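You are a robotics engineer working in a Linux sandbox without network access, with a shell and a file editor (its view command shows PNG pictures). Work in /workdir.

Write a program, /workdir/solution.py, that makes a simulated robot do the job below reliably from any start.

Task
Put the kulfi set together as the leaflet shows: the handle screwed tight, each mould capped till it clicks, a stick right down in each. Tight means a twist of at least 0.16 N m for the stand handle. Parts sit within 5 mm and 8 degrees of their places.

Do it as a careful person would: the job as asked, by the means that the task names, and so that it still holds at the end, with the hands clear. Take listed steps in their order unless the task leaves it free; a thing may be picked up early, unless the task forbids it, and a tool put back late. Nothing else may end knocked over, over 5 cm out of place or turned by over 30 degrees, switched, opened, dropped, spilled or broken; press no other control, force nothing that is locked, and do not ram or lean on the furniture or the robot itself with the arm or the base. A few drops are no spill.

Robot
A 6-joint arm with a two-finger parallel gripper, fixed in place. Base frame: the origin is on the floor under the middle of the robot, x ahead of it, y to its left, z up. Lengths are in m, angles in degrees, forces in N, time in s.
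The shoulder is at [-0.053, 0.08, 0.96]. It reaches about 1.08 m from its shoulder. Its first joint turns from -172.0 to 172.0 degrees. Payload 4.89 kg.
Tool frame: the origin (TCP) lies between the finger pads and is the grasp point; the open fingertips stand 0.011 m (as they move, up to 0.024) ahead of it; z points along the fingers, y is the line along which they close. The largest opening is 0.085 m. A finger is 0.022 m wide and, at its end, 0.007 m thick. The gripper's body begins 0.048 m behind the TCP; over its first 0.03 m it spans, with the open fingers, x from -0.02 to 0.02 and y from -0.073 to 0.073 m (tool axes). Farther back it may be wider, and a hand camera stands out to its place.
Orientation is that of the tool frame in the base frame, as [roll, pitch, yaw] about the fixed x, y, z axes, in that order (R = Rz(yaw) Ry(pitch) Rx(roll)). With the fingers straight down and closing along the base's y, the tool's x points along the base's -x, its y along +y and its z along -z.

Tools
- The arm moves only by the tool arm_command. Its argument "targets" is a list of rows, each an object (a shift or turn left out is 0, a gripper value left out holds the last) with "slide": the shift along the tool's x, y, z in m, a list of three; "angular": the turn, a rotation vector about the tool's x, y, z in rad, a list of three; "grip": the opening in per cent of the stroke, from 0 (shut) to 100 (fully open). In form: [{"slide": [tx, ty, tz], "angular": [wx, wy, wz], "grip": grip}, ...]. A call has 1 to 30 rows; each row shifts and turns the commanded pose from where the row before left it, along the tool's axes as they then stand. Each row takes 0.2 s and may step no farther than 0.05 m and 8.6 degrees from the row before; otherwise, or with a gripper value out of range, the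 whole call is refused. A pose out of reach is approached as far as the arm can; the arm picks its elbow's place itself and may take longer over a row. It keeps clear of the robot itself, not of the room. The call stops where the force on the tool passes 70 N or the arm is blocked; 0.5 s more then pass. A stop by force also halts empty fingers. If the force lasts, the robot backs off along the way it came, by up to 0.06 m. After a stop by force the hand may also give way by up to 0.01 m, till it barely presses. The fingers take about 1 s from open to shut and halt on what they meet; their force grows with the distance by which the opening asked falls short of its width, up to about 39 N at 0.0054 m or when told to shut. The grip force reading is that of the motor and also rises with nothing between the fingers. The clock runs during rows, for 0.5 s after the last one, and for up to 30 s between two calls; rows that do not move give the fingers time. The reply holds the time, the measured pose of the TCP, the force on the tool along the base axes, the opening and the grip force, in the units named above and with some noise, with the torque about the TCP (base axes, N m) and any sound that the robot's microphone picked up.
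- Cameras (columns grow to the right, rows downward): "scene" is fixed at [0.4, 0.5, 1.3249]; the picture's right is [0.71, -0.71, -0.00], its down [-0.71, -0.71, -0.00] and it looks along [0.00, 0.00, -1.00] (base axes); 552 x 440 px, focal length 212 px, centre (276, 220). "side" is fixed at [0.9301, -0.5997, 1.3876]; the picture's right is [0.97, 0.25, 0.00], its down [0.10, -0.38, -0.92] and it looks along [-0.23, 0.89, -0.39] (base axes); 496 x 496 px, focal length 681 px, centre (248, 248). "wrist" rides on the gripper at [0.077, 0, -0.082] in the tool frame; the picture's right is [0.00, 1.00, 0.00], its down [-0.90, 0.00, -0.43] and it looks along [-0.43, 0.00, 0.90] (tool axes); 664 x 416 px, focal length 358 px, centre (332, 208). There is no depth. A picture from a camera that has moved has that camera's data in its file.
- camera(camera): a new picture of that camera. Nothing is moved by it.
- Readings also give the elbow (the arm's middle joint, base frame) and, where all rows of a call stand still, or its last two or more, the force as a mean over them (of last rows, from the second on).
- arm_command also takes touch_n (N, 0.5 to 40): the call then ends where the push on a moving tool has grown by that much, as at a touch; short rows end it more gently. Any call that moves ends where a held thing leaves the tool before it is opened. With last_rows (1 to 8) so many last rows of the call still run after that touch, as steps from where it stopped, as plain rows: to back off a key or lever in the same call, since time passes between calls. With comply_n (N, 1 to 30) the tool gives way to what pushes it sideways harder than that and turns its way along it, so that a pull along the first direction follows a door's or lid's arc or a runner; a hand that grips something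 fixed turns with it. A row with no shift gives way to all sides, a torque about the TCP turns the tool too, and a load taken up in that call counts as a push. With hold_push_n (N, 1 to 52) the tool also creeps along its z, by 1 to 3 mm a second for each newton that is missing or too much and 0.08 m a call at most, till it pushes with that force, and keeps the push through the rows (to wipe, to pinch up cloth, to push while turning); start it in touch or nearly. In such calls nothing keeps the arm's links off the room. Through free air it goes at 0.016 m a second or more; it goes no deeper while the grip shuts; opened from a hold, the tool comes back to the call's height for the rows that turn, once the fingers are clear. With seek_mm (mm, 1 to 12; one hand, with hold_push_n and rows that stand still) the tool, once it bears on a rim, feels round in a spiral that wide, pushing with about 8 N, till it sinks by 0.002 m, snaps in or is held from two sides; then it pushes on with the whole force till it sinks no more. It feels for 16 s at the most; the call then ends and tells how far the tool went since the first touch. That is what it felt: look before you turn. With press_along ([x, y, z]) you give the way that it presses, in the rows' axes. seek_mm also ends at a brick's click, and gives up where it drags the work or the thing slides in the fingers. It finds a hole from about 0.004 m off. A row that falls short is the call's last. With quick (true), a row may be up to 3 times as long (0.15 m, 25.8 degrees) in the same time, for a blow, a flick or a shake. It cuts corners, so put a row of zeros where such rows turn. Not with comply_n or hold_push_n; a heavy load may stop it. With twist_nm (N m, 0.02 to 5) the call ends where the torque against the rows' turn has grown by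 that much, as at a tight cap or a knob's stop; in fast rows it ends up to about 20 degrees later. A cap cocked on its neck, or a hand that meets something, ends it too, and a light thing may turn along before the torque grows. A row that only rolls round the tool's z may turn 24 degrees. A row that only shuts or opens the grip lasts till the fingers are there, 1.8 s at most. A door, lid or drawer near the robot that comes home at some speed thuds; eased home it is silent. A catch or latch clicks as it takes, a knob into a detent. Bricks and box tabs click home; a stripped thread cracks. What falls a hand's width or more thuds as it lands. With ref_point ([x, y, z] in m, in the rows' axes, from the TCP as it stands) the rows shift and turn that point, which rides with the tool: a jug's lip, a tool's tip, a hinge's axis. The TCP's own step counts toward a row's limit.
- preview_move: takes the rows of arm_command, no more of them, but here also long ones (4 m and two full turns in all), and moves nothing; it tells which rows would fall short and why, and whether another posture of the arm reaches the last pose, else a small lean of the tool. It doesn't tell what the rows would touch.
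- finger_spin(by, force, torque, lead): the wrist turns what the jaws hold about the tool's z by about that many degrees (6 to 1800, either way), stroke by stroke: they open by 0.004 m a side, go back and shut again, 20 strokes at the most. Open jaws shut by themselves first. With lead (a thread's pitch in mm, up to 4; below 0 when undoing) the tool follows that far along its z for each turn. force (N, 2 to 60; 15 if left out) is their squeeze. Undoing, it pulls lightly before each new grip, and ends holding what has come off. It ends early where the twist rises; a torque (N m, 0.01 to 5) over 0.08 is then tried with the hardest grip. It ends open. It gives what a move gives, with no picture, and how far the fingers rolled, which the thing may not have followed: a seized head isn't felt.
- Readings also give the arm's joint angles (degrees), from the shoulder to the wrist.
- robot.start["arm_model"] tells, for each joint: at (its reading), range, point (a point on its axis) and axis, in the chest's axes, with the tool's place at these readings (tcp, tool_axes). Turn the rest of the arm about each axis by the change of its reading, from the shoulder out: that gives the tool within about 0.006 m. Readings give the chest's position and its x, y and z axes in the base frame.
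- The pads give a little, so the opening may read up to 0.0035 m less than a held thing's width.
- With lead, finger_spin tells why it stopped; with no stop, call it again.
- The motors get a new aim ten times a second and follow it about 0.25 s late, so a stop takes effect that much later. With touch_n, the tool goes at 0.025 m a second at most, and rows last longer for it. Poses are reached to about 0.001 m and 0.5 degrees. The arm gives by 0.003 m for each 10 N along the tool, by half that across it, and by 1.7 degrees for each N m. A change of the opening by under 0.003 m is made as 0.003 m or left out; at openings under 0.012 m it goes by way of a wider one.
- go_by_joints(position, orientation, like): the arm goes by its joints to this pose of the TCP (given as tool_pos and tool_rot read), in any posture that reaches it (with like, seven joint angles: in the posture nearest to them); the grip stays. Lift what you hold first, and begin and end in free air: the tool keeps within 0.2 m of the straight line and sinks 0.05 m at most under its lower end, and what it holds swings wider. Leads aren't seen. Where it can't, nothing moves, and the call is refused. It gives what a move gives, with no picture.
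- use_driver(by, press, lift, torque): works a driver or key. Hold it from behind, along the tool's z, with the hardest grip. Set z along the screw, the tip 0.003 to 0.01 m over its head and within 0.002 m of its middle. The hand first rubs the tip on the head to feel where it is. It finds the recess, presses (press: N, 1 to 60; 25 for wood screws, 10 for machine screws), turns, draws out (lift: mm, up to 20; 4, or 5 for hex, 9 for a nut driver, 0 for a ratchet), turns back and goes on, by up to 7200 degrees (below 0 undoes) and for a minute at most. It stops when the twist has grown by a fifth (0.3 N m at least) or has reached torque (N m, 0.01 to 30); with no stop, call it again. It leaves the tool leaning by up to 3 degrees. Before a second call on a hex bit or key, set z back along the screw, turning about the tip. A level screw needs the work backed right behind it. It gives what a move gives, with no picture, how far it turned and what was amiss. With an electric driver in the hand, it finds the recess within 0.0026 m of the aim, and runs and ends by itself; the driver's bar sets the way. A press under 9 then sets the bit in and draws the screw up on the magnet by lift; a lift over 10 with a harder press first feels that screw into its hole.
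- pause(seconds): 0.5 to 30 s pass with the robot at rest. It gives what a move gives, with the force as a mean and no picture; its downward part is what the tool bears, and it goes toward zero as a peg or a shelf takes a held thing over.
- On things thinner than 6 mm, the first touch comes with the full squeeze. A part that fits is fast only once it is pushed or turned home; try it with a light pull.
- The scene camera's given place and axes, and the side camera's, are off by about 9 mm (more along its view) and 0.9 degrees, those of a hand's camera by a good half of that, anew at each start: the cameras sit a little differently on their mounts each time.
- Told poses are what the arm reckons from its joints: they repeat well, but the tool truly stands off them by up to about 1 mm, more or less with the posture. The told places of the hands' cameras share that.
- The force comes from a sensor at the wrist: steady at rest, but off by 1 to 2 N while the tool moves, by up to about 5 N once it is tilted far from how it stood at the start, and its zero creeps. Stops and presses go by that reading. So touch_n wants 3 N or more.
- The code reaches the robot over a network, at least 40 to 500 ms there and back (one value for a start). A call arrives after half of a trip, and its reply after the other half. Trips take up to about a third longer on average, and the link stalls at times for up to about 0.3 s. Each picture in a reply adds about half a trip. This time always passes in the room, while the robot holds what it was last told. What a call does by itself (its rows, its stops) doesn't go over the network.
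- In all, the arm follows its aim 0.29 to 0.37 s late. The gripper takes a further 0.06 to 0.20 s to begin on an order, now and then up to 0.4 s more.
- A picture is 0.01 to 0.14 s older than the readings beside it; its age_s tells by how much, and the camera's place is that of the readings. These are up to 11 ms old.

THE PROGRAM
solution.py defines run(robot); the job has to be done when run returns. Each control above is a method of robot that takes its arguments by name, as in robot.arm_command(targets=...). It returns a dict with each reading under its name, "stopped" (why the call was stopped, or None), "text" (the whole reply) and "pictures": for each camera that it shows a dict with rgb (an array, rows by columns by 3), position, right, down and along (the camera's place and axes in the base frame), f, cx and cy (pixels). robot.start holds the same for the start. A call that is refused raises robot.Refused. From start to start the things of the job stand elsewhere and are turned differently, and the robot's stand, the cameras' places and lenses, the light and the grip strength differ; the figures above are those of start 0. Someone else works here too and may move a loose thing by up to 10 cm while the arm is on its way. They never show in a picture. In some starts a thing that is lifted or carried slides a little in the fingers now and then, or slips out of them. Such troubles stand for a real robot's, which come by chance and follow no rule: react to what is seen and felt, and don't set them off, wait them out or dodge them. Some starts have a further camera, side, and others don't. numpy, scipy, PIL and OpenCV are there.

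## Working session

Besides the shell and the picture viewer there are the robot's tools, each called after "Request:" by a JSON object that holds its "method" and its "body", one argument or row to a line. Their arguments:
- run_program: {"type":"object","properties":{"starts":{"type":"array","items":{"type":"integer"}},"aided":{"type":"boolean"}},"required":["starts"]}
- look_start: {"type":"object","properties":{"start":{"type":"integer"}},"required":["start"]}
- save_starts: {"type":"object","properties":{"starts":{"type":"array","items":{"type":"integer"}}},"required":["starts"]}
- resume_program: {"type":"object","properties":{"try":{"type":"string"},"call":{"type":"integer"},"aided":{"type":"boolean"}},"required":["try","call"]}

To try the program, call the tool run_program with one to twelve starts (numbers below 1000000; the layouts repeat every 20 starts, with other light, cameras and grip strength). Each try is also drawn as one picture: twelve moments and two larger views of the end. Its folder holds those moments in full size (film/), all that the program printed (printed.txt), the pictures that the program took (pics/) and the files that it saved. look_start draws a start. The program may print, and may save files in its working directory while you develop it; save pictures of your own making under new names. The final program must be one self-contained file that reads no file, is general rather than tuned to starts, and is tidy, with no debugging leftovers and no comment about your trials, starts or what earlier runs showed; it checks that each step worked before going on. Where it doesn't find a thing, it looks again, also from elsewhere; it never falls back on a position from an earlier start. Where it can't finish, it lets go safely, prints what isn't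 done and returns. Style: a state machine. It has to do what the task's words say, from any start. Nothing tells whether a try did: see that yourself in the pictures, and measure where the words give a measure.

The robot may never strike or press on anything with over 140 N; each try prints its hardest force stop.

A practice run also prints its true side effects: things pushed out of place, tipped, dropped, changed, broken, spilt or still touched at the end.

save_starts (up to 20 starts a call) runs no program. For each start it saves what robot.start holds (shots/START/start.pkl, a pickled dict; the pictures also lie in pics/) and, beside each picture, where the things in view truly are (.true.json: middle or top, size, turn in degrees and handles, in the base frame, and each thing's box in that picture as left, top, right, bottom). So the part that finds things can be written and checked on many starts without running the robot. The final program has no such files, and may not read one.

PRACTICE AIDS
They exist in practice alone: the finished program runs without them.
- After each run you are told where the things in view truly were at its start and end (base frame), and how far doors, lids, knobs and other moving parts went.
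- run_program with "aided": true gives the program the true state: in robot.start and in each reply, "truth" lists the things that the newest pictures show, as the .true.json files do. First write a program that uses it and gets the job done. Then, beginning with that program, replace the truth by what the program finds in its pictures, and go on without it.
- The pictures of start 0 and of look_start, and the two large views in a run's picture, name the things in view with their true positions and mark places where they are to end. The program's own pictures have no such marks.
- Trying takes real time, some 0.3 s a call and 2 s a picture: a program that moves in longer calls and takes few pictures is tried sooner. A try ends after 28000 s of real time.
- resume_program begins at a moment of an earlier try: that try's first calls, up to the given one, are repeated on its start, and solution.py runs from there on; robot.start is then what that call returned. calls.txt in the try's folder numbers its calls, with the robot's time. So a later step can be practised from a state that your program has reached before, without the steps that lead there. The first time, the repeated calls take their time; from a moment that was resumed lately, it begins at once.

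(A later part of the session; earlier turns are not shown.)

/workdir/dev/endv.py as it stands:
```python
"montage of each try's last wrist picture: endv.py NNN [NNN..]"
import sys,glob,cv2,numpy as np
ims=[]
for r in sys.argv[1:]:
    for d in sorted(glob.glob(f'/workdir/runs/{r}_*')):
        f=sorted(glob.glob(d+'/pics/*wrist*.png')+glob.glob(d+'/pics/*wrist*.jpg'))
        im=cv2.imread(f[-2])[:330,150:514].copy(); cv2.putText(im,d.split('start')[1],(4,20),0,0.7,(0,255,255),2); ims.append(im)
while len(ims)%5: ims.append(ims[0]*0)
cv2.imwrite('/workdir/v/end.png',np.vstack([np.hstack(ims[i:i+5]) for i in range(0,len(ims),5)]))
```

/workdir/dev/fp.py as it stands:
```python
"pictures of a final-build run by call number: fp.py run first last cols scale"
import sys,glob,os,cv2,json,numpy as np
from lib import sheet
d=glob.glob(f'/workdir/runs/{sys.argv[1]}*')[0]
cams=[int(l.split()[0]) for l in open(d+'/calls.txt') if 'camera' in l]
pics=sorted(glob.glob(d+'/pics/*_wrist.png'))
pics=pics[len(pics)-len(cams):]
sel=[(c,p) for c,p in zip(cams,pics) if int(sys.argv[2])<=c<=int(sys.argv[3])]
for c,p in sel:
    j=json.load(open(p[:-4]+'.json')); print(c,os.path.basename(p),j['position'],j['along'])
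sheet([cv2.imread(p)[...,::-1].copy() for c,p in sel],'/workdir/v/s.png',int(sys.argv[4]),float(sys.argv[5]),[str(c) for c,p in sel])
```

View /workdir/v/end.png

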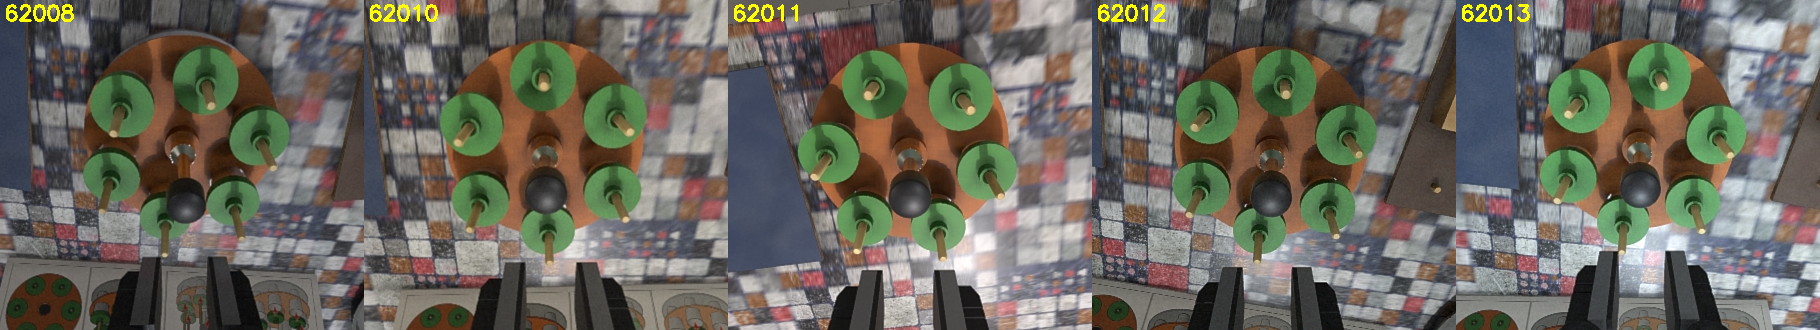

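Request:
{"method": "run_program", "body": {
  "starts": [62014,62015,62016,62017,62018]
}}

```text
start 62014: the program ran to its end; ended at 805 s after 434 calls; force stops 0; side effects: none; picture: runs/051_start62014/film.png
truly, at the start (base frame, m): kulfi stand middle [0.412, 0.625, 0.796], turned 64.0 degrees; mould plate middle [0.157, 0.905, 0.787], turned -114.0 degrees; kulfi mould middle [0.604, 0.338, 0.805], turned -44.0 degrees; bamboo stick middle [0.198, 0.706, 0.83], turned -48.0 degrees; kulfi mould middle [0.654, 0.39, 0.805], turned -44.0 degrees; bamboo stick middle [0.227, 0.733, 0.83], turned -48.0 degrees; kulfi mould middle [0.703, 0.442, 0.805], turned -44.0 degrees; bamboo stick middle [0.257, 0.759, 0.83], turned -48.0 degrees; kulfi mould middle [0.635, 0.284, 0.805], turned 62.0 degrees; bamboo stick middle [0.223, 0.678, 0.83], turned -48.0 degrees; kulfi mould middle [0.707, 0.339, 0.805], turned -44.0 degrees; bamboo stick middle [0.253, 0.704, 0.83], turned -48.0 degrees; kulfi mould middle [0.757, 0.391, 0.805], turned -44.0 degrees; bamboo stick middle [0.283, 0.731, 0.83], turned -48.0 degrees; stand handle middle [0.295, 0.815, 0.781], turned 60.0 degrees; mould cap middle [0.472, 0.453, 0.779], turned 101.0 degrees
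truly, at the end (base frame, m): kulfi stand middle [0.412, 0.625, 0.796], turned 64.0 degrees; mould plate middle [0.412, 0.625, 0.811], turned -177.0 degrees; kulfi mould middle [0.478, 0.628, 0.804], turned 123.0 degrees; bamboo stick middle [0.382, 0.564, 0.833], turned -61.0 degrees; kulfi mould middle [0.376, 0.679, 0.804], turned -17.0 degrees; bamboo stick middle [0.346, 0.619, 0.834], turned -59.0 degrees; kulfi mould middle [0.441, 0.682, 0.804], turned 157.0 degrees; bamboo stick middle [0.448, 0.569, 0.833], turned -37.0 degrees; kulfi mould middle [0.449, 0.569, 0.804], turned 131.0 degrees; bamboo stick middle [0.376, 0.678, 0.834], turned -72.0 degrees; kulfi mould middle [0.345, 0.62, 0.804], turned -19.0 degrees; bamboo stick middle [0.477, 0.628, 0.833], turned -62.0 degrees; kulfi mould middle [0.382, 0.565, 0.804], turned -3.0 degrees; bamboo stick middle [0.441, 0.682, 0.833], turned -56.0 degrees; stand handle middle [0.412, 0.625, 0.87], turned -114.0 degrees; mould cap middle [0.441, 0.682, 0.845], turned 117.0 degrees
mould: the mould is not where it was
The kulfi set is put together.

start 62015: the program ran to its end; ended at 839 s after 459 calls; force stops 0; side effects: none; picture: runs/051_start62015/film.png
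truly, at the start (base frame, m): kulfi stand middle [0.57, 0.613, 0.796], turned 46.0 degrees; mould plate middle [0.263, 0.935, 0.785], turned -138.0 degrees; kulfi mould middle [0.733, 0.308, 0.805], turned -48.0 degrees; bamboo stick middle [0.33, 0.734, 0.83], turned -46.0 degrees; kulfi mould middle [0.787, 0.356, 0.805], turned -48.0 degrees; bamboo stick middle [0.358, 0.762, 0.83], turned -46.0 degrees; kulfi mould middle [0.859, 0.433, 0.805], turned 143.0 degrees; bamboo stick middle [0.387, 0.79, 0.83], turned -46.0 degrees; kulfi mould middle [0.79, 0.222, 0.805], turned -176.0 degrees; bamboo stick middle [0.356, 0.707, 0.83], turned -46.0 degrees; kulfi mould middle [0.871, 0.306, 0.805], turned 17.0 degrees; bamboo stick middle [0.385, 0.735, 0.83], turned -46.0 degrees; kulfi mould middle [0.968, 0.377, 0.776], turned -84.0 degrees; bamboo stick middle [0.413, 0.763, 0.83], turned -46.0 degrees; stand handle middle [0.485, 0.783, 0.776], turned -8.0 degrees; mould cap middle [0.599, 0.391, 0.777], turned 139.0 degrees
truly, at the end (base frame, m): kulfi stand middle [0.57, 0.613, 0.796], turned 45.0 degrees; mould plate middle [0.57, 0.613, 0.811], turned 166.0 degrees; kulfi mould middle [0.633, 0.598, 0.804], turned -13.0 degrees; bamboo stick middle [0.523, 0.566, 0.833], turned -66.0 degrees; kulfi mould middle [0.616, 0.661, 0.804], turned -56.0 degrees; bamboo stick middle [0.588, 0.551, 0.833], turned -49.0 degrees; kulfi mould middle [0.551, 0.676, 0.804], turned 88.0 degrees; bamboo stick middle [0.505, 0.629, 0.833], turned -66.0 degrees; kulfi mould middle [0.523, 0.566, 0.804], turned -138.0 degrees; bamboo stick middle [0.632, 0.599, 0.833], turned -112.0 degrees; kulfi mould middle [0.505, 0.628, 0.804], turned 34.0 degrees; bamboo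 stick middle [0.551, 0.676, 0.833], turned -42.0 degrees; kulfi mould middle [0.588, 0.551, 0.804], turned -11.0 degrees; bamboo stick middle [0.615, 0.661, 0.833], turned -66.0 degrees; stand handle middle [0.57, 0.613, 0.87], turned 121.0 degrees; mould cap middle [0.633, 0.598, 0.845], turned 123.0 degrees
The kulfi set is put together.

start 62016: the program ran to its end; ended at 1110 s after 587 calls; force stops 0; side effects: none; picture: runs/051_start62016/film.png
truly, at the start (base frame, m): kulfi stand middle [0.584, 0.679, 0.796], turned -32.0 degrees; mould plate middle [0.312, 0.904, 0.787], turned -59.0 degrees; kulfi mould middle [0.749, 0.312, 0.805], turned -46.0 degrees; bamboo stick middle [0.337, 0.707, 0.83], turned -47.0 degrees; kulfi mould middle [0.801, 0.363, 0.805], turned -46.0 degrees; bamboo stick middle [0.367, 0.734, 0.83], turned -47.0 degrees; kulfi mould middle [0.852, 0.413, 0.805], turned -46.0 degrees; bamboo stick middle [0.396, 0.761, 0.83], turned -47.0 degrees; kulfi mould middle [0.779, 0.248, 0.805], turned 161.0 degrees; bamboo stick middle [0.363, 0.679, 0.83], turned -47.0 degrees; kulfi mould middle [0.858, 0.321, 0.805], turned -149.0 degrees; bamboo stick middle [0.392, 0.706, 0.83], turned -47.0 degrees; kulfi mould middle [0.904, 0.36, 0.805], turned -46.0 degrees; bamboo stick middle [0.422, 0.734, 0.83], turned -47.0 degrees; stand handle middle [0.432, 0.794, 0.781], turned -29.0 degrees; mould cap middle [0.591, 0.431, 0.776], turned 11.0 degrees
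truly, at the end (base frame, m): kulfi stand middle [0.585, 0.679, 0.796], turned -32.0 degrees; mould plate middle [0.585, 0.68, 0.811], turned -93.0 degrees; kulfi mould middle [0.528, 0.714, 0.804], turned -18.0 degrees; bamboo stick middle [0.527, 0.648, 0.833], turned -61.0 degrees; kulfi mould middle [0.587, 0.745, 0.804], turned -4.0 degrees; bamboo stick middle [0.581, 0.614, 0.833], turned -67.0 degrees; kulfi mould middle [0.582, 0.613, 0.804], turned -179.0 degrees; bamboo stick middle [0.64, 0.645, 0.833], turned -100.0 degrees; kulfi mould middle [0.528, 0.649, 0.804], turned -176.0 degrees; bamboo stick middle [0.528, 0.715, 0.833], turned -126.0 degrees; kulfi mould middle [0.64, 0.644, 0.804], turned -158.0 degrees; bamboo stick middle [0.642, 0.71, 0.833], turned -57.0 degrees; kulfi mould middle [0.642, 0.71, 0.804], turned 176.0 degrees; bamboo stick middle [0.587, 0.745, 0.833], turned -16.0 degrees; stand handle middle [0.585, 0.679, 0.87], turned -71.0 degrees; mould cap middle [0.64, 0.644, 0.845], turned 26.0 degrees
mould: the mould slipped out of the fingers
mould: the mould slipped out of the fingers
mould: no grip on the mould was found
The kulfi set is put together.

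start 62017: the program ran to its end; ended at 1125 s after 530 calls; force stops 0; side effects: none; picture: runs/051_start62017/film.png
truly, at the start (base frame, m): kulfi stand middle [0.54, 0.635, 0.796], turned 31.0 degrees; mould plate middle [0.267, 0.849, 0.787], turned -150.0 degrees; kulfi mould middle [0.656, 0.276, 0.805], turned -30.0 degrees; bamboo stick middle [0.301, 0.674, 0.83], turned -45.0 degrees; kulfi mould middle [0.725, 0.348, 0.805], turned 54.0 degrees; bamboo stick middle [0.329, 0.702, 0.83], turned -45.0 degrees; kulfi mould middle [0.805, 0.428, 0.805], turned 154.0 degrees; bamboo stick middle [0.357, 0.731, 0.83], turned -45.0 degrees; kulfi mould middle [0.771, 0.216, 0.797], turned -123.0 degrees; bamboo stick middle [0.328, 0.647, 0.83], turned -45.0 degrees; kulfi mould middle [0.797, 0.314, 0.805], turned 65.0 degrees; bamboo stick middle [0.356, 0.676, 0.83], turned -45.0 degrees; kulfi mould middle [0.872, 0.417, 0.776], turned 142.0 degrees; bamboo stick middle [0.384, 0.704, 0.83], turned -45.0 degrees; stand handle middle [0.455, 0.79, 0.778], turned 72.0 degrees; mould cap middle [0.575, 0.419, 0.779], turned 125.0 degrees
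truly, at the end (base frame, m): kulfi stand middle [0.54, 0.635, 0.796], turned 31.0 degrees; mould plate middle [0.54, 0.635, 0.811], turned -149.0 degrees; kulfi mould middle [0.482, 0.667, 0.804], turned -33.0 degrees; bamboo stick middle [0.484, 0.599, 0.834], turned -64.0 degrees; kulfi mould middle [0.539, 0.701, 0.804], turned -11.0 degrees; bamboo stick middle [0.542, 0.568, 0.833], turned -61.0 degrees; kulfi mould middle [0.596, 0.669, 0.804], turned -157.0 degrees; bamboo stick middle [0.597, 0.603, 0.834], turned -89.0 degrees; kulfi mould middle [0.484, 0.6, 0.804], turned -36.0 degrees; bamboo stick middle [0.482, 0.667, 0.833], turned -131.0 degrees; kulfi mould middle [0.598, 0.603, 0.804], turned 128.0 degrees; bamboo stick middle [0.538, 0.7, 0.833], turned -50.0 degrees; kulfi mould middle [0.541, 0.569, 0.804], turned -168.0 degrees; bamboo stick middle [0.596, 0.669, 0.833], turned -50.0 degrees; stand handle middle [0.54, 0.635, 0.87], turned -22.0 degrees; mould cap middle [0.598, 0.603, 0.845], turned 101.0 degrees
mould: the mould slipped out of the fingers
The kulfi set is put together.

start 62018: the program ran to its end; ended at 862 s after 464 calls; force stops 0; side effects: none; picture: runs/051_start62018/film.png
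truly, at the start (base frame, m): kulfi stand middle [0.481, 0.657, 0.796], turned -50.0 degrees; mould plate middle [0.12, 0.838, 0.784], turned 176.0 degrees; kulfi mould middle [0.623, 0.286, 0.805], turned -43.0 degrees; bamboo stick middle [0.222, 0.659, 0.83], turned -46.0 degrees; kulfi mould middle [0.672, 0.339, 0.805], turned -43.0 degrees; bamboo stick middle [0.251, 0.687, 0.83], turned -46.0 degrees; kulfi mould middle [0.721, 0.391, 0.805], turned -43.0 degrees; bamboo stick middle [0.28, 0.715, 0.83], turned -46.0 degrees; kulfi mould middle [0.665, 0.221, 0.805], turned 165.0 degrees; bamboo stick middle [0.248, 0.632, 0.83], turned -46.0 degrees; kulfi mould middle [0.767, 0.276, 0.805], turned -103.0 degrees; bamboo stick middle [0.277, 0.66, 0.83], turned -46.0 degrees; kulfi mould middle [0.86, 0.364, 0.776], turned 146.0 degrees; bamboo stick middle [0.306, 0.687, 0.83], turned -46.0 degrees; stand handle middle [0.316, 0.738, 0.781], turned 125.0 degrees; mould cap middle [0.515, 0.387, 0.779], turned -43.0 degrees
truly, at the end (base frame, m): kulfi stand middle [0.481, 0.657, 0.796], turned -50.0 degrees; mould plate middle [0.481, 0.658, 0.811], turned 131.0 degrees; kulfi mould middle [0.437, 0.707, 0.804], turned -49.0 degrees; bamboo stick middle [0.457, 0.596, 0.833], turned -65.0 degrees; kulfi mould middle [0.544, 0.669, 0.804], turned 88.0 degrees; bamboo stick middle [0.522, 0.606, 0.833], turned -30.0 degrees; kulfi mould middle [0.502, 0.72, 0.804], turned -134.0 degrees; bamboo stick middle [0.437, 0.706, 0.833], turned -30.0 degrees; kulfi mould middle [0.522, 0.607, 0.804], turned -130.0 degrees; bamboo stick middle [0.414, 0.646, 0.833], turned -96.0 degrees; kulfi mould middle [0.415, 0.646, 0.804], turned -45.0 degrees; bamboo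 stick middle [0.544, 0.669, 0.833], turned -60.0 degrees; kulfi mould middle [0.457, 0.596, 0.804], turned -42.0 degrees; bamboo stick middle [0.501, 0.72, 0.833], turned -60.0 degrees; stand handle middle [0.481, 0.657, 0.87], turned 3.0 degrees; mould cap middle [0.437, 0.707, 0.845], turned 21.0 degrees
cap: the cap is not where it was
The kulfi set is put together.
```

```bash
cd /workdir; md5sum solution.py dev/final_v3.py; python dev/endv.py 051; for d in runs/05[01]*; do cmp -s $d/solution.py solution.py && echo "$d same file"; done
```

```text
e39a7e47da5fbc5dceac187c550b54d4  solution.py
e39a7e47da5fbc5dceac187c550b54d4  dev/final_v3.py
runs/050_start62008 same file
runs/050_start62010 same file
runs/050_start62011 same file
runs/050_start62012 same file
runs/050_start62013 same file
runs/051_start62014 same file
runs/051_start62015 same file
runs/051_start62016 same file
runs/051_start62017 same file
runs/051_start62018 same file
```

View /workdir/v/end.png

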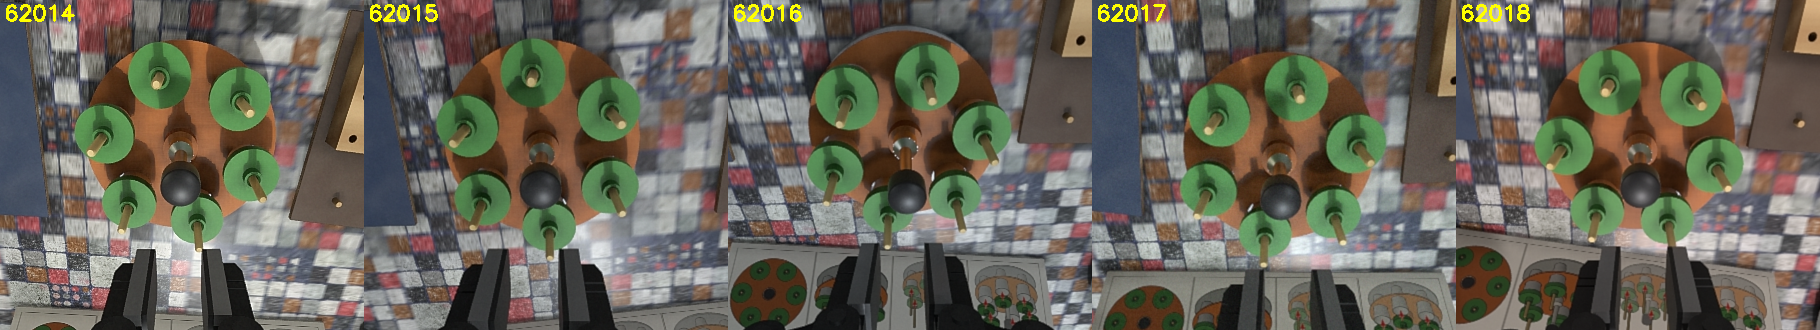

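View /workdir/runs/051_start62016/film.png

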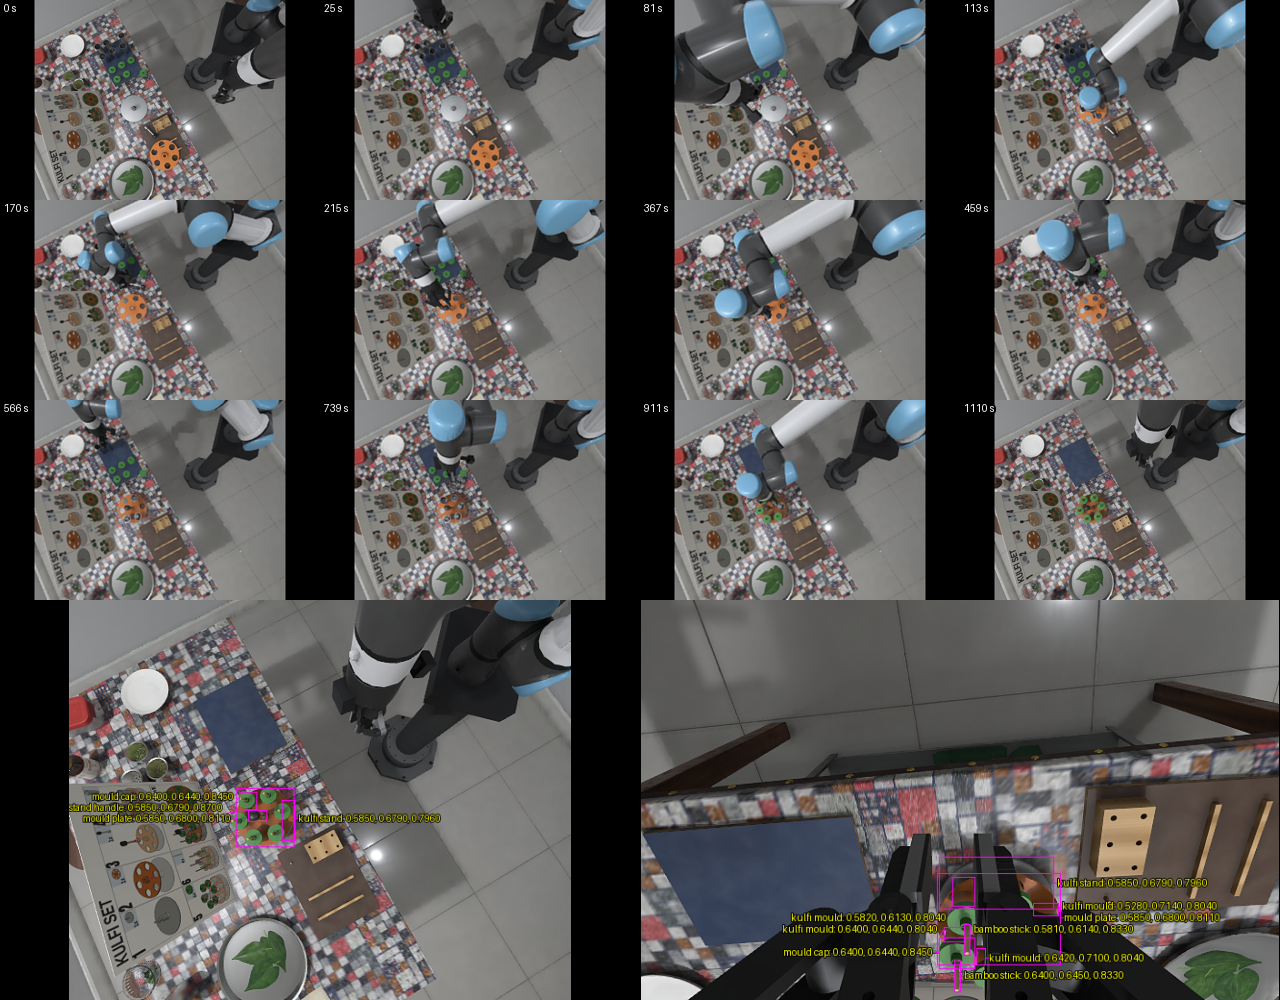

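Request:
{"method": "run_program", "body": {
  "starts": [62019,62020,62021,62022,62023]
}}

```text
start 62019: the program ran to its end; ended at 773 s after 421 calls; force stops 0; side effects: none; picture: runs/052_start62019/film.png
truly, at the start (base frame, m): kulfi stand middle [0.451, 0.592, 0.796], turned 41.0 degrees; mould plate middle [0.165, 0.876, 0.781], turned 47.0 degrees; kulfi mould middle [0.616, 0.259, 0.805], turned -57.0 degrees; bamboo stick middle [0.249, 0.648, 0.83], turned -43.0 degrees; kulfi mould middle [0.678, 0.337, 0.805], turned -52.0 degrees; bamboo stick middle [0.277, 0.677, 0.83], turned -43.0 degrees; kulfi mould middle [0.734, 0.382, 0.805], turned -52.0 degrees; bamboo stick middle [0.304, 0.707, 0.83], turned -43.0 degrees; kulfi mould middle [0.673, 0.206, 0.805], turned -59.0 degrees; bamboo stick middle [0.277, 0.622, 0.83], turned -43.0 degrees; kulfi mould middle [0.723, 0.257, 0.805], turned -140.0 degrees; bamboo stick middle [0.305, 0.651, 0.83], turned -43.0 degrees; kulfi mould middle [0.797, 0.322, 0.805], turned 80.0 degrees; bamboo stick middle [0.332, 0.68, 0.83], turned -43.0 degrees; stand handle middle [0.344, 0.801, 0.778], turned 169.0 degrees; mould cap middle [0.483, 0.403, 0.777], turned -146.0 degrees
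truly, at the end (base frame, m): kulfi stand middle [0.451, 0.592, 0.796], turned 41.0 degrees; mould plate middle [0.451, 0.592, 0.811], turned -20.0 degrees; kulfi mould middle [0.512, 0.569, 0.804], turned 50.0 degrees; bamboo stick middle [0.401, 0.548, 0.833], turned -61.0 degrees; kulfi mould middle [0.501, 0.635, 0.804], turned 14.0 degrees; bamboo stick middle [0.462, 0.526, 0.833], turned -52.0 degrees; kulfi mould middle [0.438, 0.656, 0.804], turned -104.0 degrees; bamboo stick middle [0.388, 0.614, 0.833], turned -77.0 degrees; kulfi mould middle [0.401, 0.548, 0.804], turned -24.0 degrees; bamboo stick middle [0.511, 0.569, 0.834], turned -120.0 degrees; kulfi mould middle [0.388, 0.614, 0.804], turned -127.0 degrees; bamboo stick middle [0.438, 0.655, 0.833], turned -53.0 degrees; kulfi mould middle [0.462, 0.526, 0.804], turned 127.0 degrees; bamboo stick middle [0.501, 0.635, 0.833], turned -58.0 degrees; stand handle middle [0.451, 0.592, 0.87], turned -61.0 degrees; mould cap middle [0.501, 0.635, 0.845], turned -115.0 degrees
The kulfi set is put together.

start 62020: the program ran to its end; ended at 966 s after 468 calls; force stops 0; side effects: none; picture: runs/052_start62020/film.png
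truly, at the start (base frame, m): kulfi stand middle [0.581, 0.657, 0.796], turned 31.0 degrees; mould plate middle [0.219, 0.871, 0.784], turned 56.0 degrees; kulfi mould middle [0.706, 0.271, 0.805], turned -44.0 degrees; bamboo stick middle [0.305, 0.684, 0.83], turned -46.0 degrees; kulfi mould middle [0.755, 0.323, 0.805], turned -44.0 degrees; bamboo stick middle [0.334, 0.712, 0.83], turned -46.0 degrees; kulfi mould middle [0.824, 0.371, 0.805], turned -160.0 degrees; bamboo stick middle [0.363, 0.74, 0.83], turned -46.0 degrees; kulfi mould middle [0.759, 0.22, 0.805], turned -44.0 degrees; bamboo stick middle [0.332, 0.657, 0.83], turned -46.0 degrees; kulfi mould middle [0.816, 0.249, 0.805], turned 42.0 degrees; bamboo stick middle [0.36, 0.685, 0.83], turned -46.0 degrees; kulfi mould middle [0.935, 0.359, 0.776], turned 139.0 degrees; bamboo stick middle [0.389, 0.713, 0.83], turned -46.0 degrees; stand handle middle [0.403, 0.8, 0.781], turned 5.0 degrees; mould cap middle [0.599, 0.374, 0.779], turned -44.0 degrees
truly, at the end (base frame, m): kulfi stand middle [0.581, 0.657, 0.796], turned 31.0 degrees; mould plate middle [0.582, 0.657, 0.811], turned -30.0 degrees; kulfi mould middle [0.524, 0.689, 0.804], turned -37.0 degrees; bamboo stick middle [0.523, 0.622, 0.833], turned -63.0 degrees; kulfi mould middle [0.638, 0.689, 0.804], turned -52.0 degrees; bamboo stick middle [0.581, 0.591, 0.833], turned -64.0 degrees; kulfi mould middle [0.58, 0.722, 0.804], turned -125.0 degrees; bamboo stick middle [0.637, 0.624, 0.833], turned -94.0 degrees; kulfi mould middle [0.524, 0.622, 0.804], turned -19.0 degrees; bamboo stick middle [0.524, 0.688, 0.833], turned -129.0 degrees; kulfi mould middle [0.638, 0.624, 0.804], turned 66.0 degrees; bamboo stick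 middle [0.58, 0.721, 0.834], turned -32.0 degrees; kulfi mould middle [0.582, 0.591, 0.804], turned -83.0 degrees; bamboo stick middle [0.637, 0.689, 0.834], turned -62.0 degrees; stand handle middle [0.581, 0.657, 0.87], turned -162.0 degrees; mould cap middle [0.638, 0.624, 0.845], turned -55.0 degrees
cap: the cap is not where it was
The kulfi set is put together.

start 62021: the program ran to its end; ended at 909 s after 460 calls; force stops 0; side effects: none; picture: runs/052_start62021/film.png
truly, at the start (base frame, m): kulfi stand middle [0.511, 0.68, 0.796], turned -40.0 degrees; mould plate middle [0.164, 0.961, 0.783], turned -34.0 degrees; kulfi mould middle [0.626, 0.346, 0.805], turned -50.0 degrees; bamboo stick middle [0.23, 0.75, 0.83], turned -51.0 degrees; kulfi mould middle [0.681, 0.393, 0.805], turned -50.0 degrees; bamboo stick middle [0.261, 0.775, 0.83], turned -51.0 degrees; kulfi mould middle [0.736, 0.439, 0.805], turned -50.0 degrees; bamboo stick middle [0.293, 0.8, 0.83], turned -51.0 degrees; kulfi mould middle [0.656, 0.264, 0.805], turned -53.0 degrees; bamboo stick middle [0.254, 0.72, 0.83], turned -51.0 degrees; kulfi mould middle [0.73, 0.31, 0.805], turned 74.0 degrees; bamboo stick middle [0.285, 0.745, 0.83], turned -51.0 degrees; kulfi mould middle [0.85, 0.338, 0.776], turned -132.0 degrees; bamboo stick middle [0.316, 0.77, 0.83], turned -51.0 degrees; stand handle middle [0.359, 0.865, 0.777], turned 57.0 degrees; mould cap middle [0.53, 0.459, 0.779], turned -50.0 degrees
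truly, at the end (base frame, m): kulfi stand middle [0.511, 0.68, 0.796], turned -40.0 degrees; mould plate middle [0.512, 0.68, 0.811], turned -100.0 degrees; kulfi mould middle [0.46, 0.723, 0.804], turned -73.0 degrees; bamboo stick middle [0.5, 0.615, 0.833], turned -70.0 degrees; kulfi mould middle [0.573, 0.703, 0.804], turned -90.0 degrees; bamboo stick middle [0.448, 0.658, 0.833], turned -60.0 degrees; kulfi mould middle [0.522, 0.744, 0.804], turned -30.0 degrees; bamboo stick middle [0.459, 0.723, 0.833], turned -100.0 degrees; kulfi mould middle [0.449, 0.658, 0.804], turned -45.0 degrees; bamboo stick middle [0.561, 0.638, 0.833], turned -143.0 degrees; kulfi mould middle [0.562, 0.639, 0.804], turned 82.0 degrees; bamboo stick middle [0.572, 0.703, 0.833], turned -66.0 degrees; kulfi mould middle [0.5, 0.615, 0.804], turned -36.0 degrees; bamboo stick middle [0.521, 0.743, 0.833], turned -61.0 degrees; stand handle middle [0.511, 0.68, 0.87], turned -55.0 degrees; mould cap middle [0.46, 0.723, 0.845], turned -8.0 degrees
The kulfi set is put together.

start 62022: the program ran to its end; ended at 825 s after 451 calls; force stops 0; side effects: none; picture: runs/052_start62022/film.png
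truly, at the start (base frame, m): kulfi stand middle [0.494, 0.773, 0.796], turned -140.0 degrees; mould plate middle [0.117, 0.976, 0.784], turned -178.0 degrees; kulfi mould middle [0.614, 0.416, 0.805], turned -115.0 degrees; bamboo stick middle [0.221, 0.808, 0.83], turned -47.0 degrees; kulfi mould middle [0.689, 0.489, 0.805], turned -46.0 degrees; bamboo stick middle [0.25, 0.835, 0.83], turned -47.0 degrees; kulfi mould middle [0.741, 0.54, 0.805], turned -46.0 degrees; bamboo stick middle [0.279, 0.862, 0.83], turned -47.0 degrees; kulfi mould middle [0.689, 0.386, 0.805], turned -46.0 degrees; bamboo stick middle [0.247, 0.78, 0.83], turned -47.0 degrees; kulfi mould middle [0.741, 0.436, 0.805], turned -46.0 degrees; bamboo stick middle [0.276, 0.807, 0.83], turned -47.0 degrees; kulfi mould middle [0.833, 0.489, 0.805], turned -130.0 degrees; bamboo stick middle [0.305, 0.834, 0.83], turned -47.0 degrees; stand handle middle [0.374, 0.921, 0.778], turned 108.0 degrees; mould cap middle [0.499, 0.519, 0.778], turned 28.0 degrees
truly, at the end (base frame, m): kulfi stand middle [0.485, 0.753, 0.796], turned -139.0 degrees; mould plate middle [0.485, 0.753, 0.811], turned 100.0 degrees; kulfi mould middle [0.423, 0.774, 0.804], turned -116.0 degrees; bamboo stick middle [0.435, 0.711, 0.833], turned -65.0 degrees; kulfi mould middle [0.497, 0.687, 0.804], turned 6.0 degrees; bamboo stick middle [0.497, 0.687, 0.833], turned -49.0 degrees; kulfi mould middle [0.473, 0.818, 0.804], turned -82.0 degrees; bamboo stick middle [0.547, 0.731, 0.833], turned -17.0 degrees; kulfi mould middle [0.535, 0.795, 0.804], turned 1.0 degrees; bamboo stick middle [0.423, 0.775, 0.833], turned -114.0 degrees; kulfi mould middle [0.547, 0.731, 0.804], turned -48.0 degrees;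 bamboo stick middle [0.473, 0.817, 0.833], turned -5.0 degrees; kulfi mould middle [0.435, 0.71, 0.804], turned -40.0 degrees; bamboo stick middle [0.534, 0.795, 0.833], turned -73.0 degrees; stand handle middle [0.485, 0.753, 0.87], turned -96.0 degrees; mould cap middle [0.547, 0.731, 0.845], turned -83.0 degrees
The kulfi set is put together.

start 62023: the program ran to its end; ended at 1222 s after 525 calls; force stops 0; side effects: kulfi mould0 on the floor; picture: runs/052_start62023/film.png
truly, at the start (base frame, m): kulfi stand middle [0.416, 0.702, 0.796], turned -163.0 degrees; mould plate middle [0.049, 0.947, 0.783], turned 25.0 degrees; kulfi mould middle [0.644, 0.408, 0.805], turned -102.0 degrees; bamboo stick middle [0.17, 0.781, 0.83], turned -48.0 degrees; kulfi mould middle [0.666, 0.472, 0.805], turned -41.0 degrees; bamboo stick middle [0.199, 0.808, 0.83], turned -48.0 degrees; kulfi mould middle [0.715, 0.54, 0.805], turned 2.0 degrees; bamboo stick middle [0.229, 0.834, 0.83], turned -48.0 degrees; kulfi mould middle [0.676, 0.326, 0.805], turned 9.0 degrees; bamboo stick middle [0.195, 0.753, 0.83], turned -48.0 degrees; kulfi mould middle [0.776, 0.363, 0.776], turned 57.0 degrees; bamboo stick middle [0.225, 0.779, 0.83], turned -48.0 degrees; kulfi mould middle [0.769, 0.478, 0.805], turned -41.0 degrees; bamboo stick middle [0.254, 0.806, 0.83], turned -48.0 degrees; stand handle middle [0.315, 0.904, 0.778], turned -49.0 degrees; mould cap middle [0.507, 0.515, 0.779], turned -41.0 degrees
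truly, at the end (base frame, m): kulfi stand middle [0.416, 0.702, 0.796], turned -163.0 degrees; mould plate middle [0.416, 0.702, 0.811], turned -43.0 degrees; kulfi mould middle [-0.075, 0.331, 0.017], turned -115.0 degrees; bamboo stick middle [0.17, 0.781, 0.83], turned -48.0 degrees; kulfi mould middle [0.43, 0.766, 0.804], turned -36.0 degrees; bamboo stick middle [0.199, 0.808, 0.83], turned -48.0 degrees; kulfi mould middle [0.478, 0.722, 0.804], turned 135.0 degrees; bamboo stick middle [0.229, 0.834, 0.83], turned -48.0 degrees; kulfi mould middle [0.464, 0.657, 0.804], turned 64.0 degrees; bamboo stick middle [0.195, 0.753, 0.83], turned -48.0 degrees; kulfi mould middle [0.402, 0.638, 0.804], turned -172.0 degrees; bamboo stick middle [0.225, 0.779, 0.83], turned -48.0 degrees; kulfi mould middle [0.368, 0.747, 0.804], turned -60.0 degrees; bamboo stick middle [0.254, 0.806, 0.83], turned -48.0 degrees; stand handle middle [0.416, 0.702, 0.87], turned -48.0 degrees; mould cap middle [0.508, 0.515, 0.779], turned -40.0 degrees
mould: the mould slipped out of the fingers
Not done: mould, cap, stick, check
```

```bash
cd /workdir; python dev/endv.py 052; cat runs/052_start62023/printed.txt; ls runs/052_start62023/film; cd dev; python fp.py 052_start62023 130 260 8 0.35 | tail -60
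```

```text
mould: the mould slipped out of the fingers
Not done: mould, cap, stick, check
00_0s.png
01_21s.png
02_93s.png
03_122s.png
04_152s.png
05_312s.png
06_385s.png
07_533s.png
08_674s.png
09_834s.png
10_1158s.png
11_1222s.png
130 157_wrist.png [0.5981, 0.433, 0.9316] [0.3753, 0.2192, -0.9006]
135 163_wrist.png [0.3665, 0.7207, 0.989] [0.3558, 0.2519, -0.9]
140 168_wrist.png [0.3669, 0.7199, 0.975] [0.3512, 0.2575, -0.9002]
144 172_wrist.png [0.6377, 0.4943, 0.9699] [0.4362, 0.2513, -0.864]
146 174_wrist.png [0.64, 0.4968, 0.9244] [0.443, 0.2547, -0.8595]
151 180_wrist.png [0.5549, 0.685, 0.9823] [-0.4624, 0.22, -0.859]
156 185_wrist.png [0.5595, 0.6836, 0.9685] [-0.4641, 0.2131, -0.8598]
159 189_wrist.png [0.5625, 0.3702, 0.9687] [0.4656, 0.212, -0.8592]
161 191_wrist.png [0.5661, 0.372, 0.924] [0.4651, 0.2117, -0.8595]
168 198_wrist.png [0.495, 0.5901, 1.0427] [0.355, -0.244, -0.9025]
170 200_wrist.png [0.4964, 0.4765, 1.0429] [0.3495, 0.2522, -0.9024]
173 204_wrist.png [0.6032, 0.4391, 1.0429] [-0.117, 0.4153, -0.9022]
177 208_wrist.png [0.6776, 0.4364, 0.9606] [0.536, 0.2369, -0.8102]
179 210_wrist.png [0.6851, 0.4404, 0.9169] [0.5303, 0.2336, -0.8149]
185 217_wrist.png [0.2757, 0.7378, 0.9732] [0.5773, 0.0535, -0.8147]
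190 222_wrist.png [0.268, 0.7376, 0.9592] [0.5809, 0.0472, -0.8125]
194 226_wrist.png [0.6024, 0.3012, 0.9761] [0.4113, 0.1345, -0.9015]
196 229_wrist.png [0.6023, 0.3013, 0.9312] [0.4112, 0.1347, -0.9016]
202 235_wrist.png [0.4463, 0.5812, 0.9889] [0.094, 0.4241, -0.9007]
207 240_wrist.png [0.4469, 0.5815, 0.9747] [0.094, 0.4245, -0.9005]
211 245_wrist.png [-0.0926, 0.488, 1.202] [0.0951, 0.4162, -0.9043]
213 247_wrist.png [0.0669, 0.5114, 1.2015] [0.217, 0.3719, -0.9025]
215 249_wrist.png [0.2241, 0.4849, 1.2019] [0.3253, 0.2836, -0.9021]
218 252_wrist.png [0.3653, 0.4109, 1.2022] [0.3926, 0.1701, -0.9039]
221 255_wrist.png [0.4779, 0.296, 1.2025] [0.4301, 0.0404, -0.9019]
224 258_wrist.png [0.5485, 0.1521, 1.2024] [0.4228, -0.0937, -0.9014]
227 261_wrist.png [0.5719, -0.0062, 1.2027] [0.3679, -0.221, -0.9032]
230 264_wrist.png [0.7924, 0.0718, 1.185] [-0.1433, -0.3691, -0.9183]
233 268_wrist.png [0.6964, 0.3689, 1.1845] [0.0263, -0.3974, -0.9173]
235 270_wrist.png [0.4861, 0.5989, 1.1844] [0.1848, -0.3462, -0.9198]
238 273_wrist.png [0.1985, 0.7222, 1.1841] [0.3134, -0.2445, -0.9176]
241 276_wrist.png [-0.1134, 0.7134, 1.1851] [0.3828, -0.0893, -0.9195]
245 280_wrist.png [-0.0568, 0.7577, 1.1823] [-0.3871, 0.0721, -0.9192]
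248 283_wrist.png [0.2303, 0.7487, 1.1826] [-0.3299, 0.2101, -0.9204]
251 287_wrist.png [0.4939, 0.633, 1.1825] [-0.2295, 0.318, -0.9199]
254 290_wrist.png [0.6961, 0.4283, 1.1836] [-0.0905, 0.3793, -0.9208]
257 293_wrist.png [0.8096, 0.1642, 1.182] [0.0535, 0.3907, -0.919]
259 295_wrist.png [0.8181, -0.1227, 1.1825] [0.1894, 0.3395, -0.9214]
```

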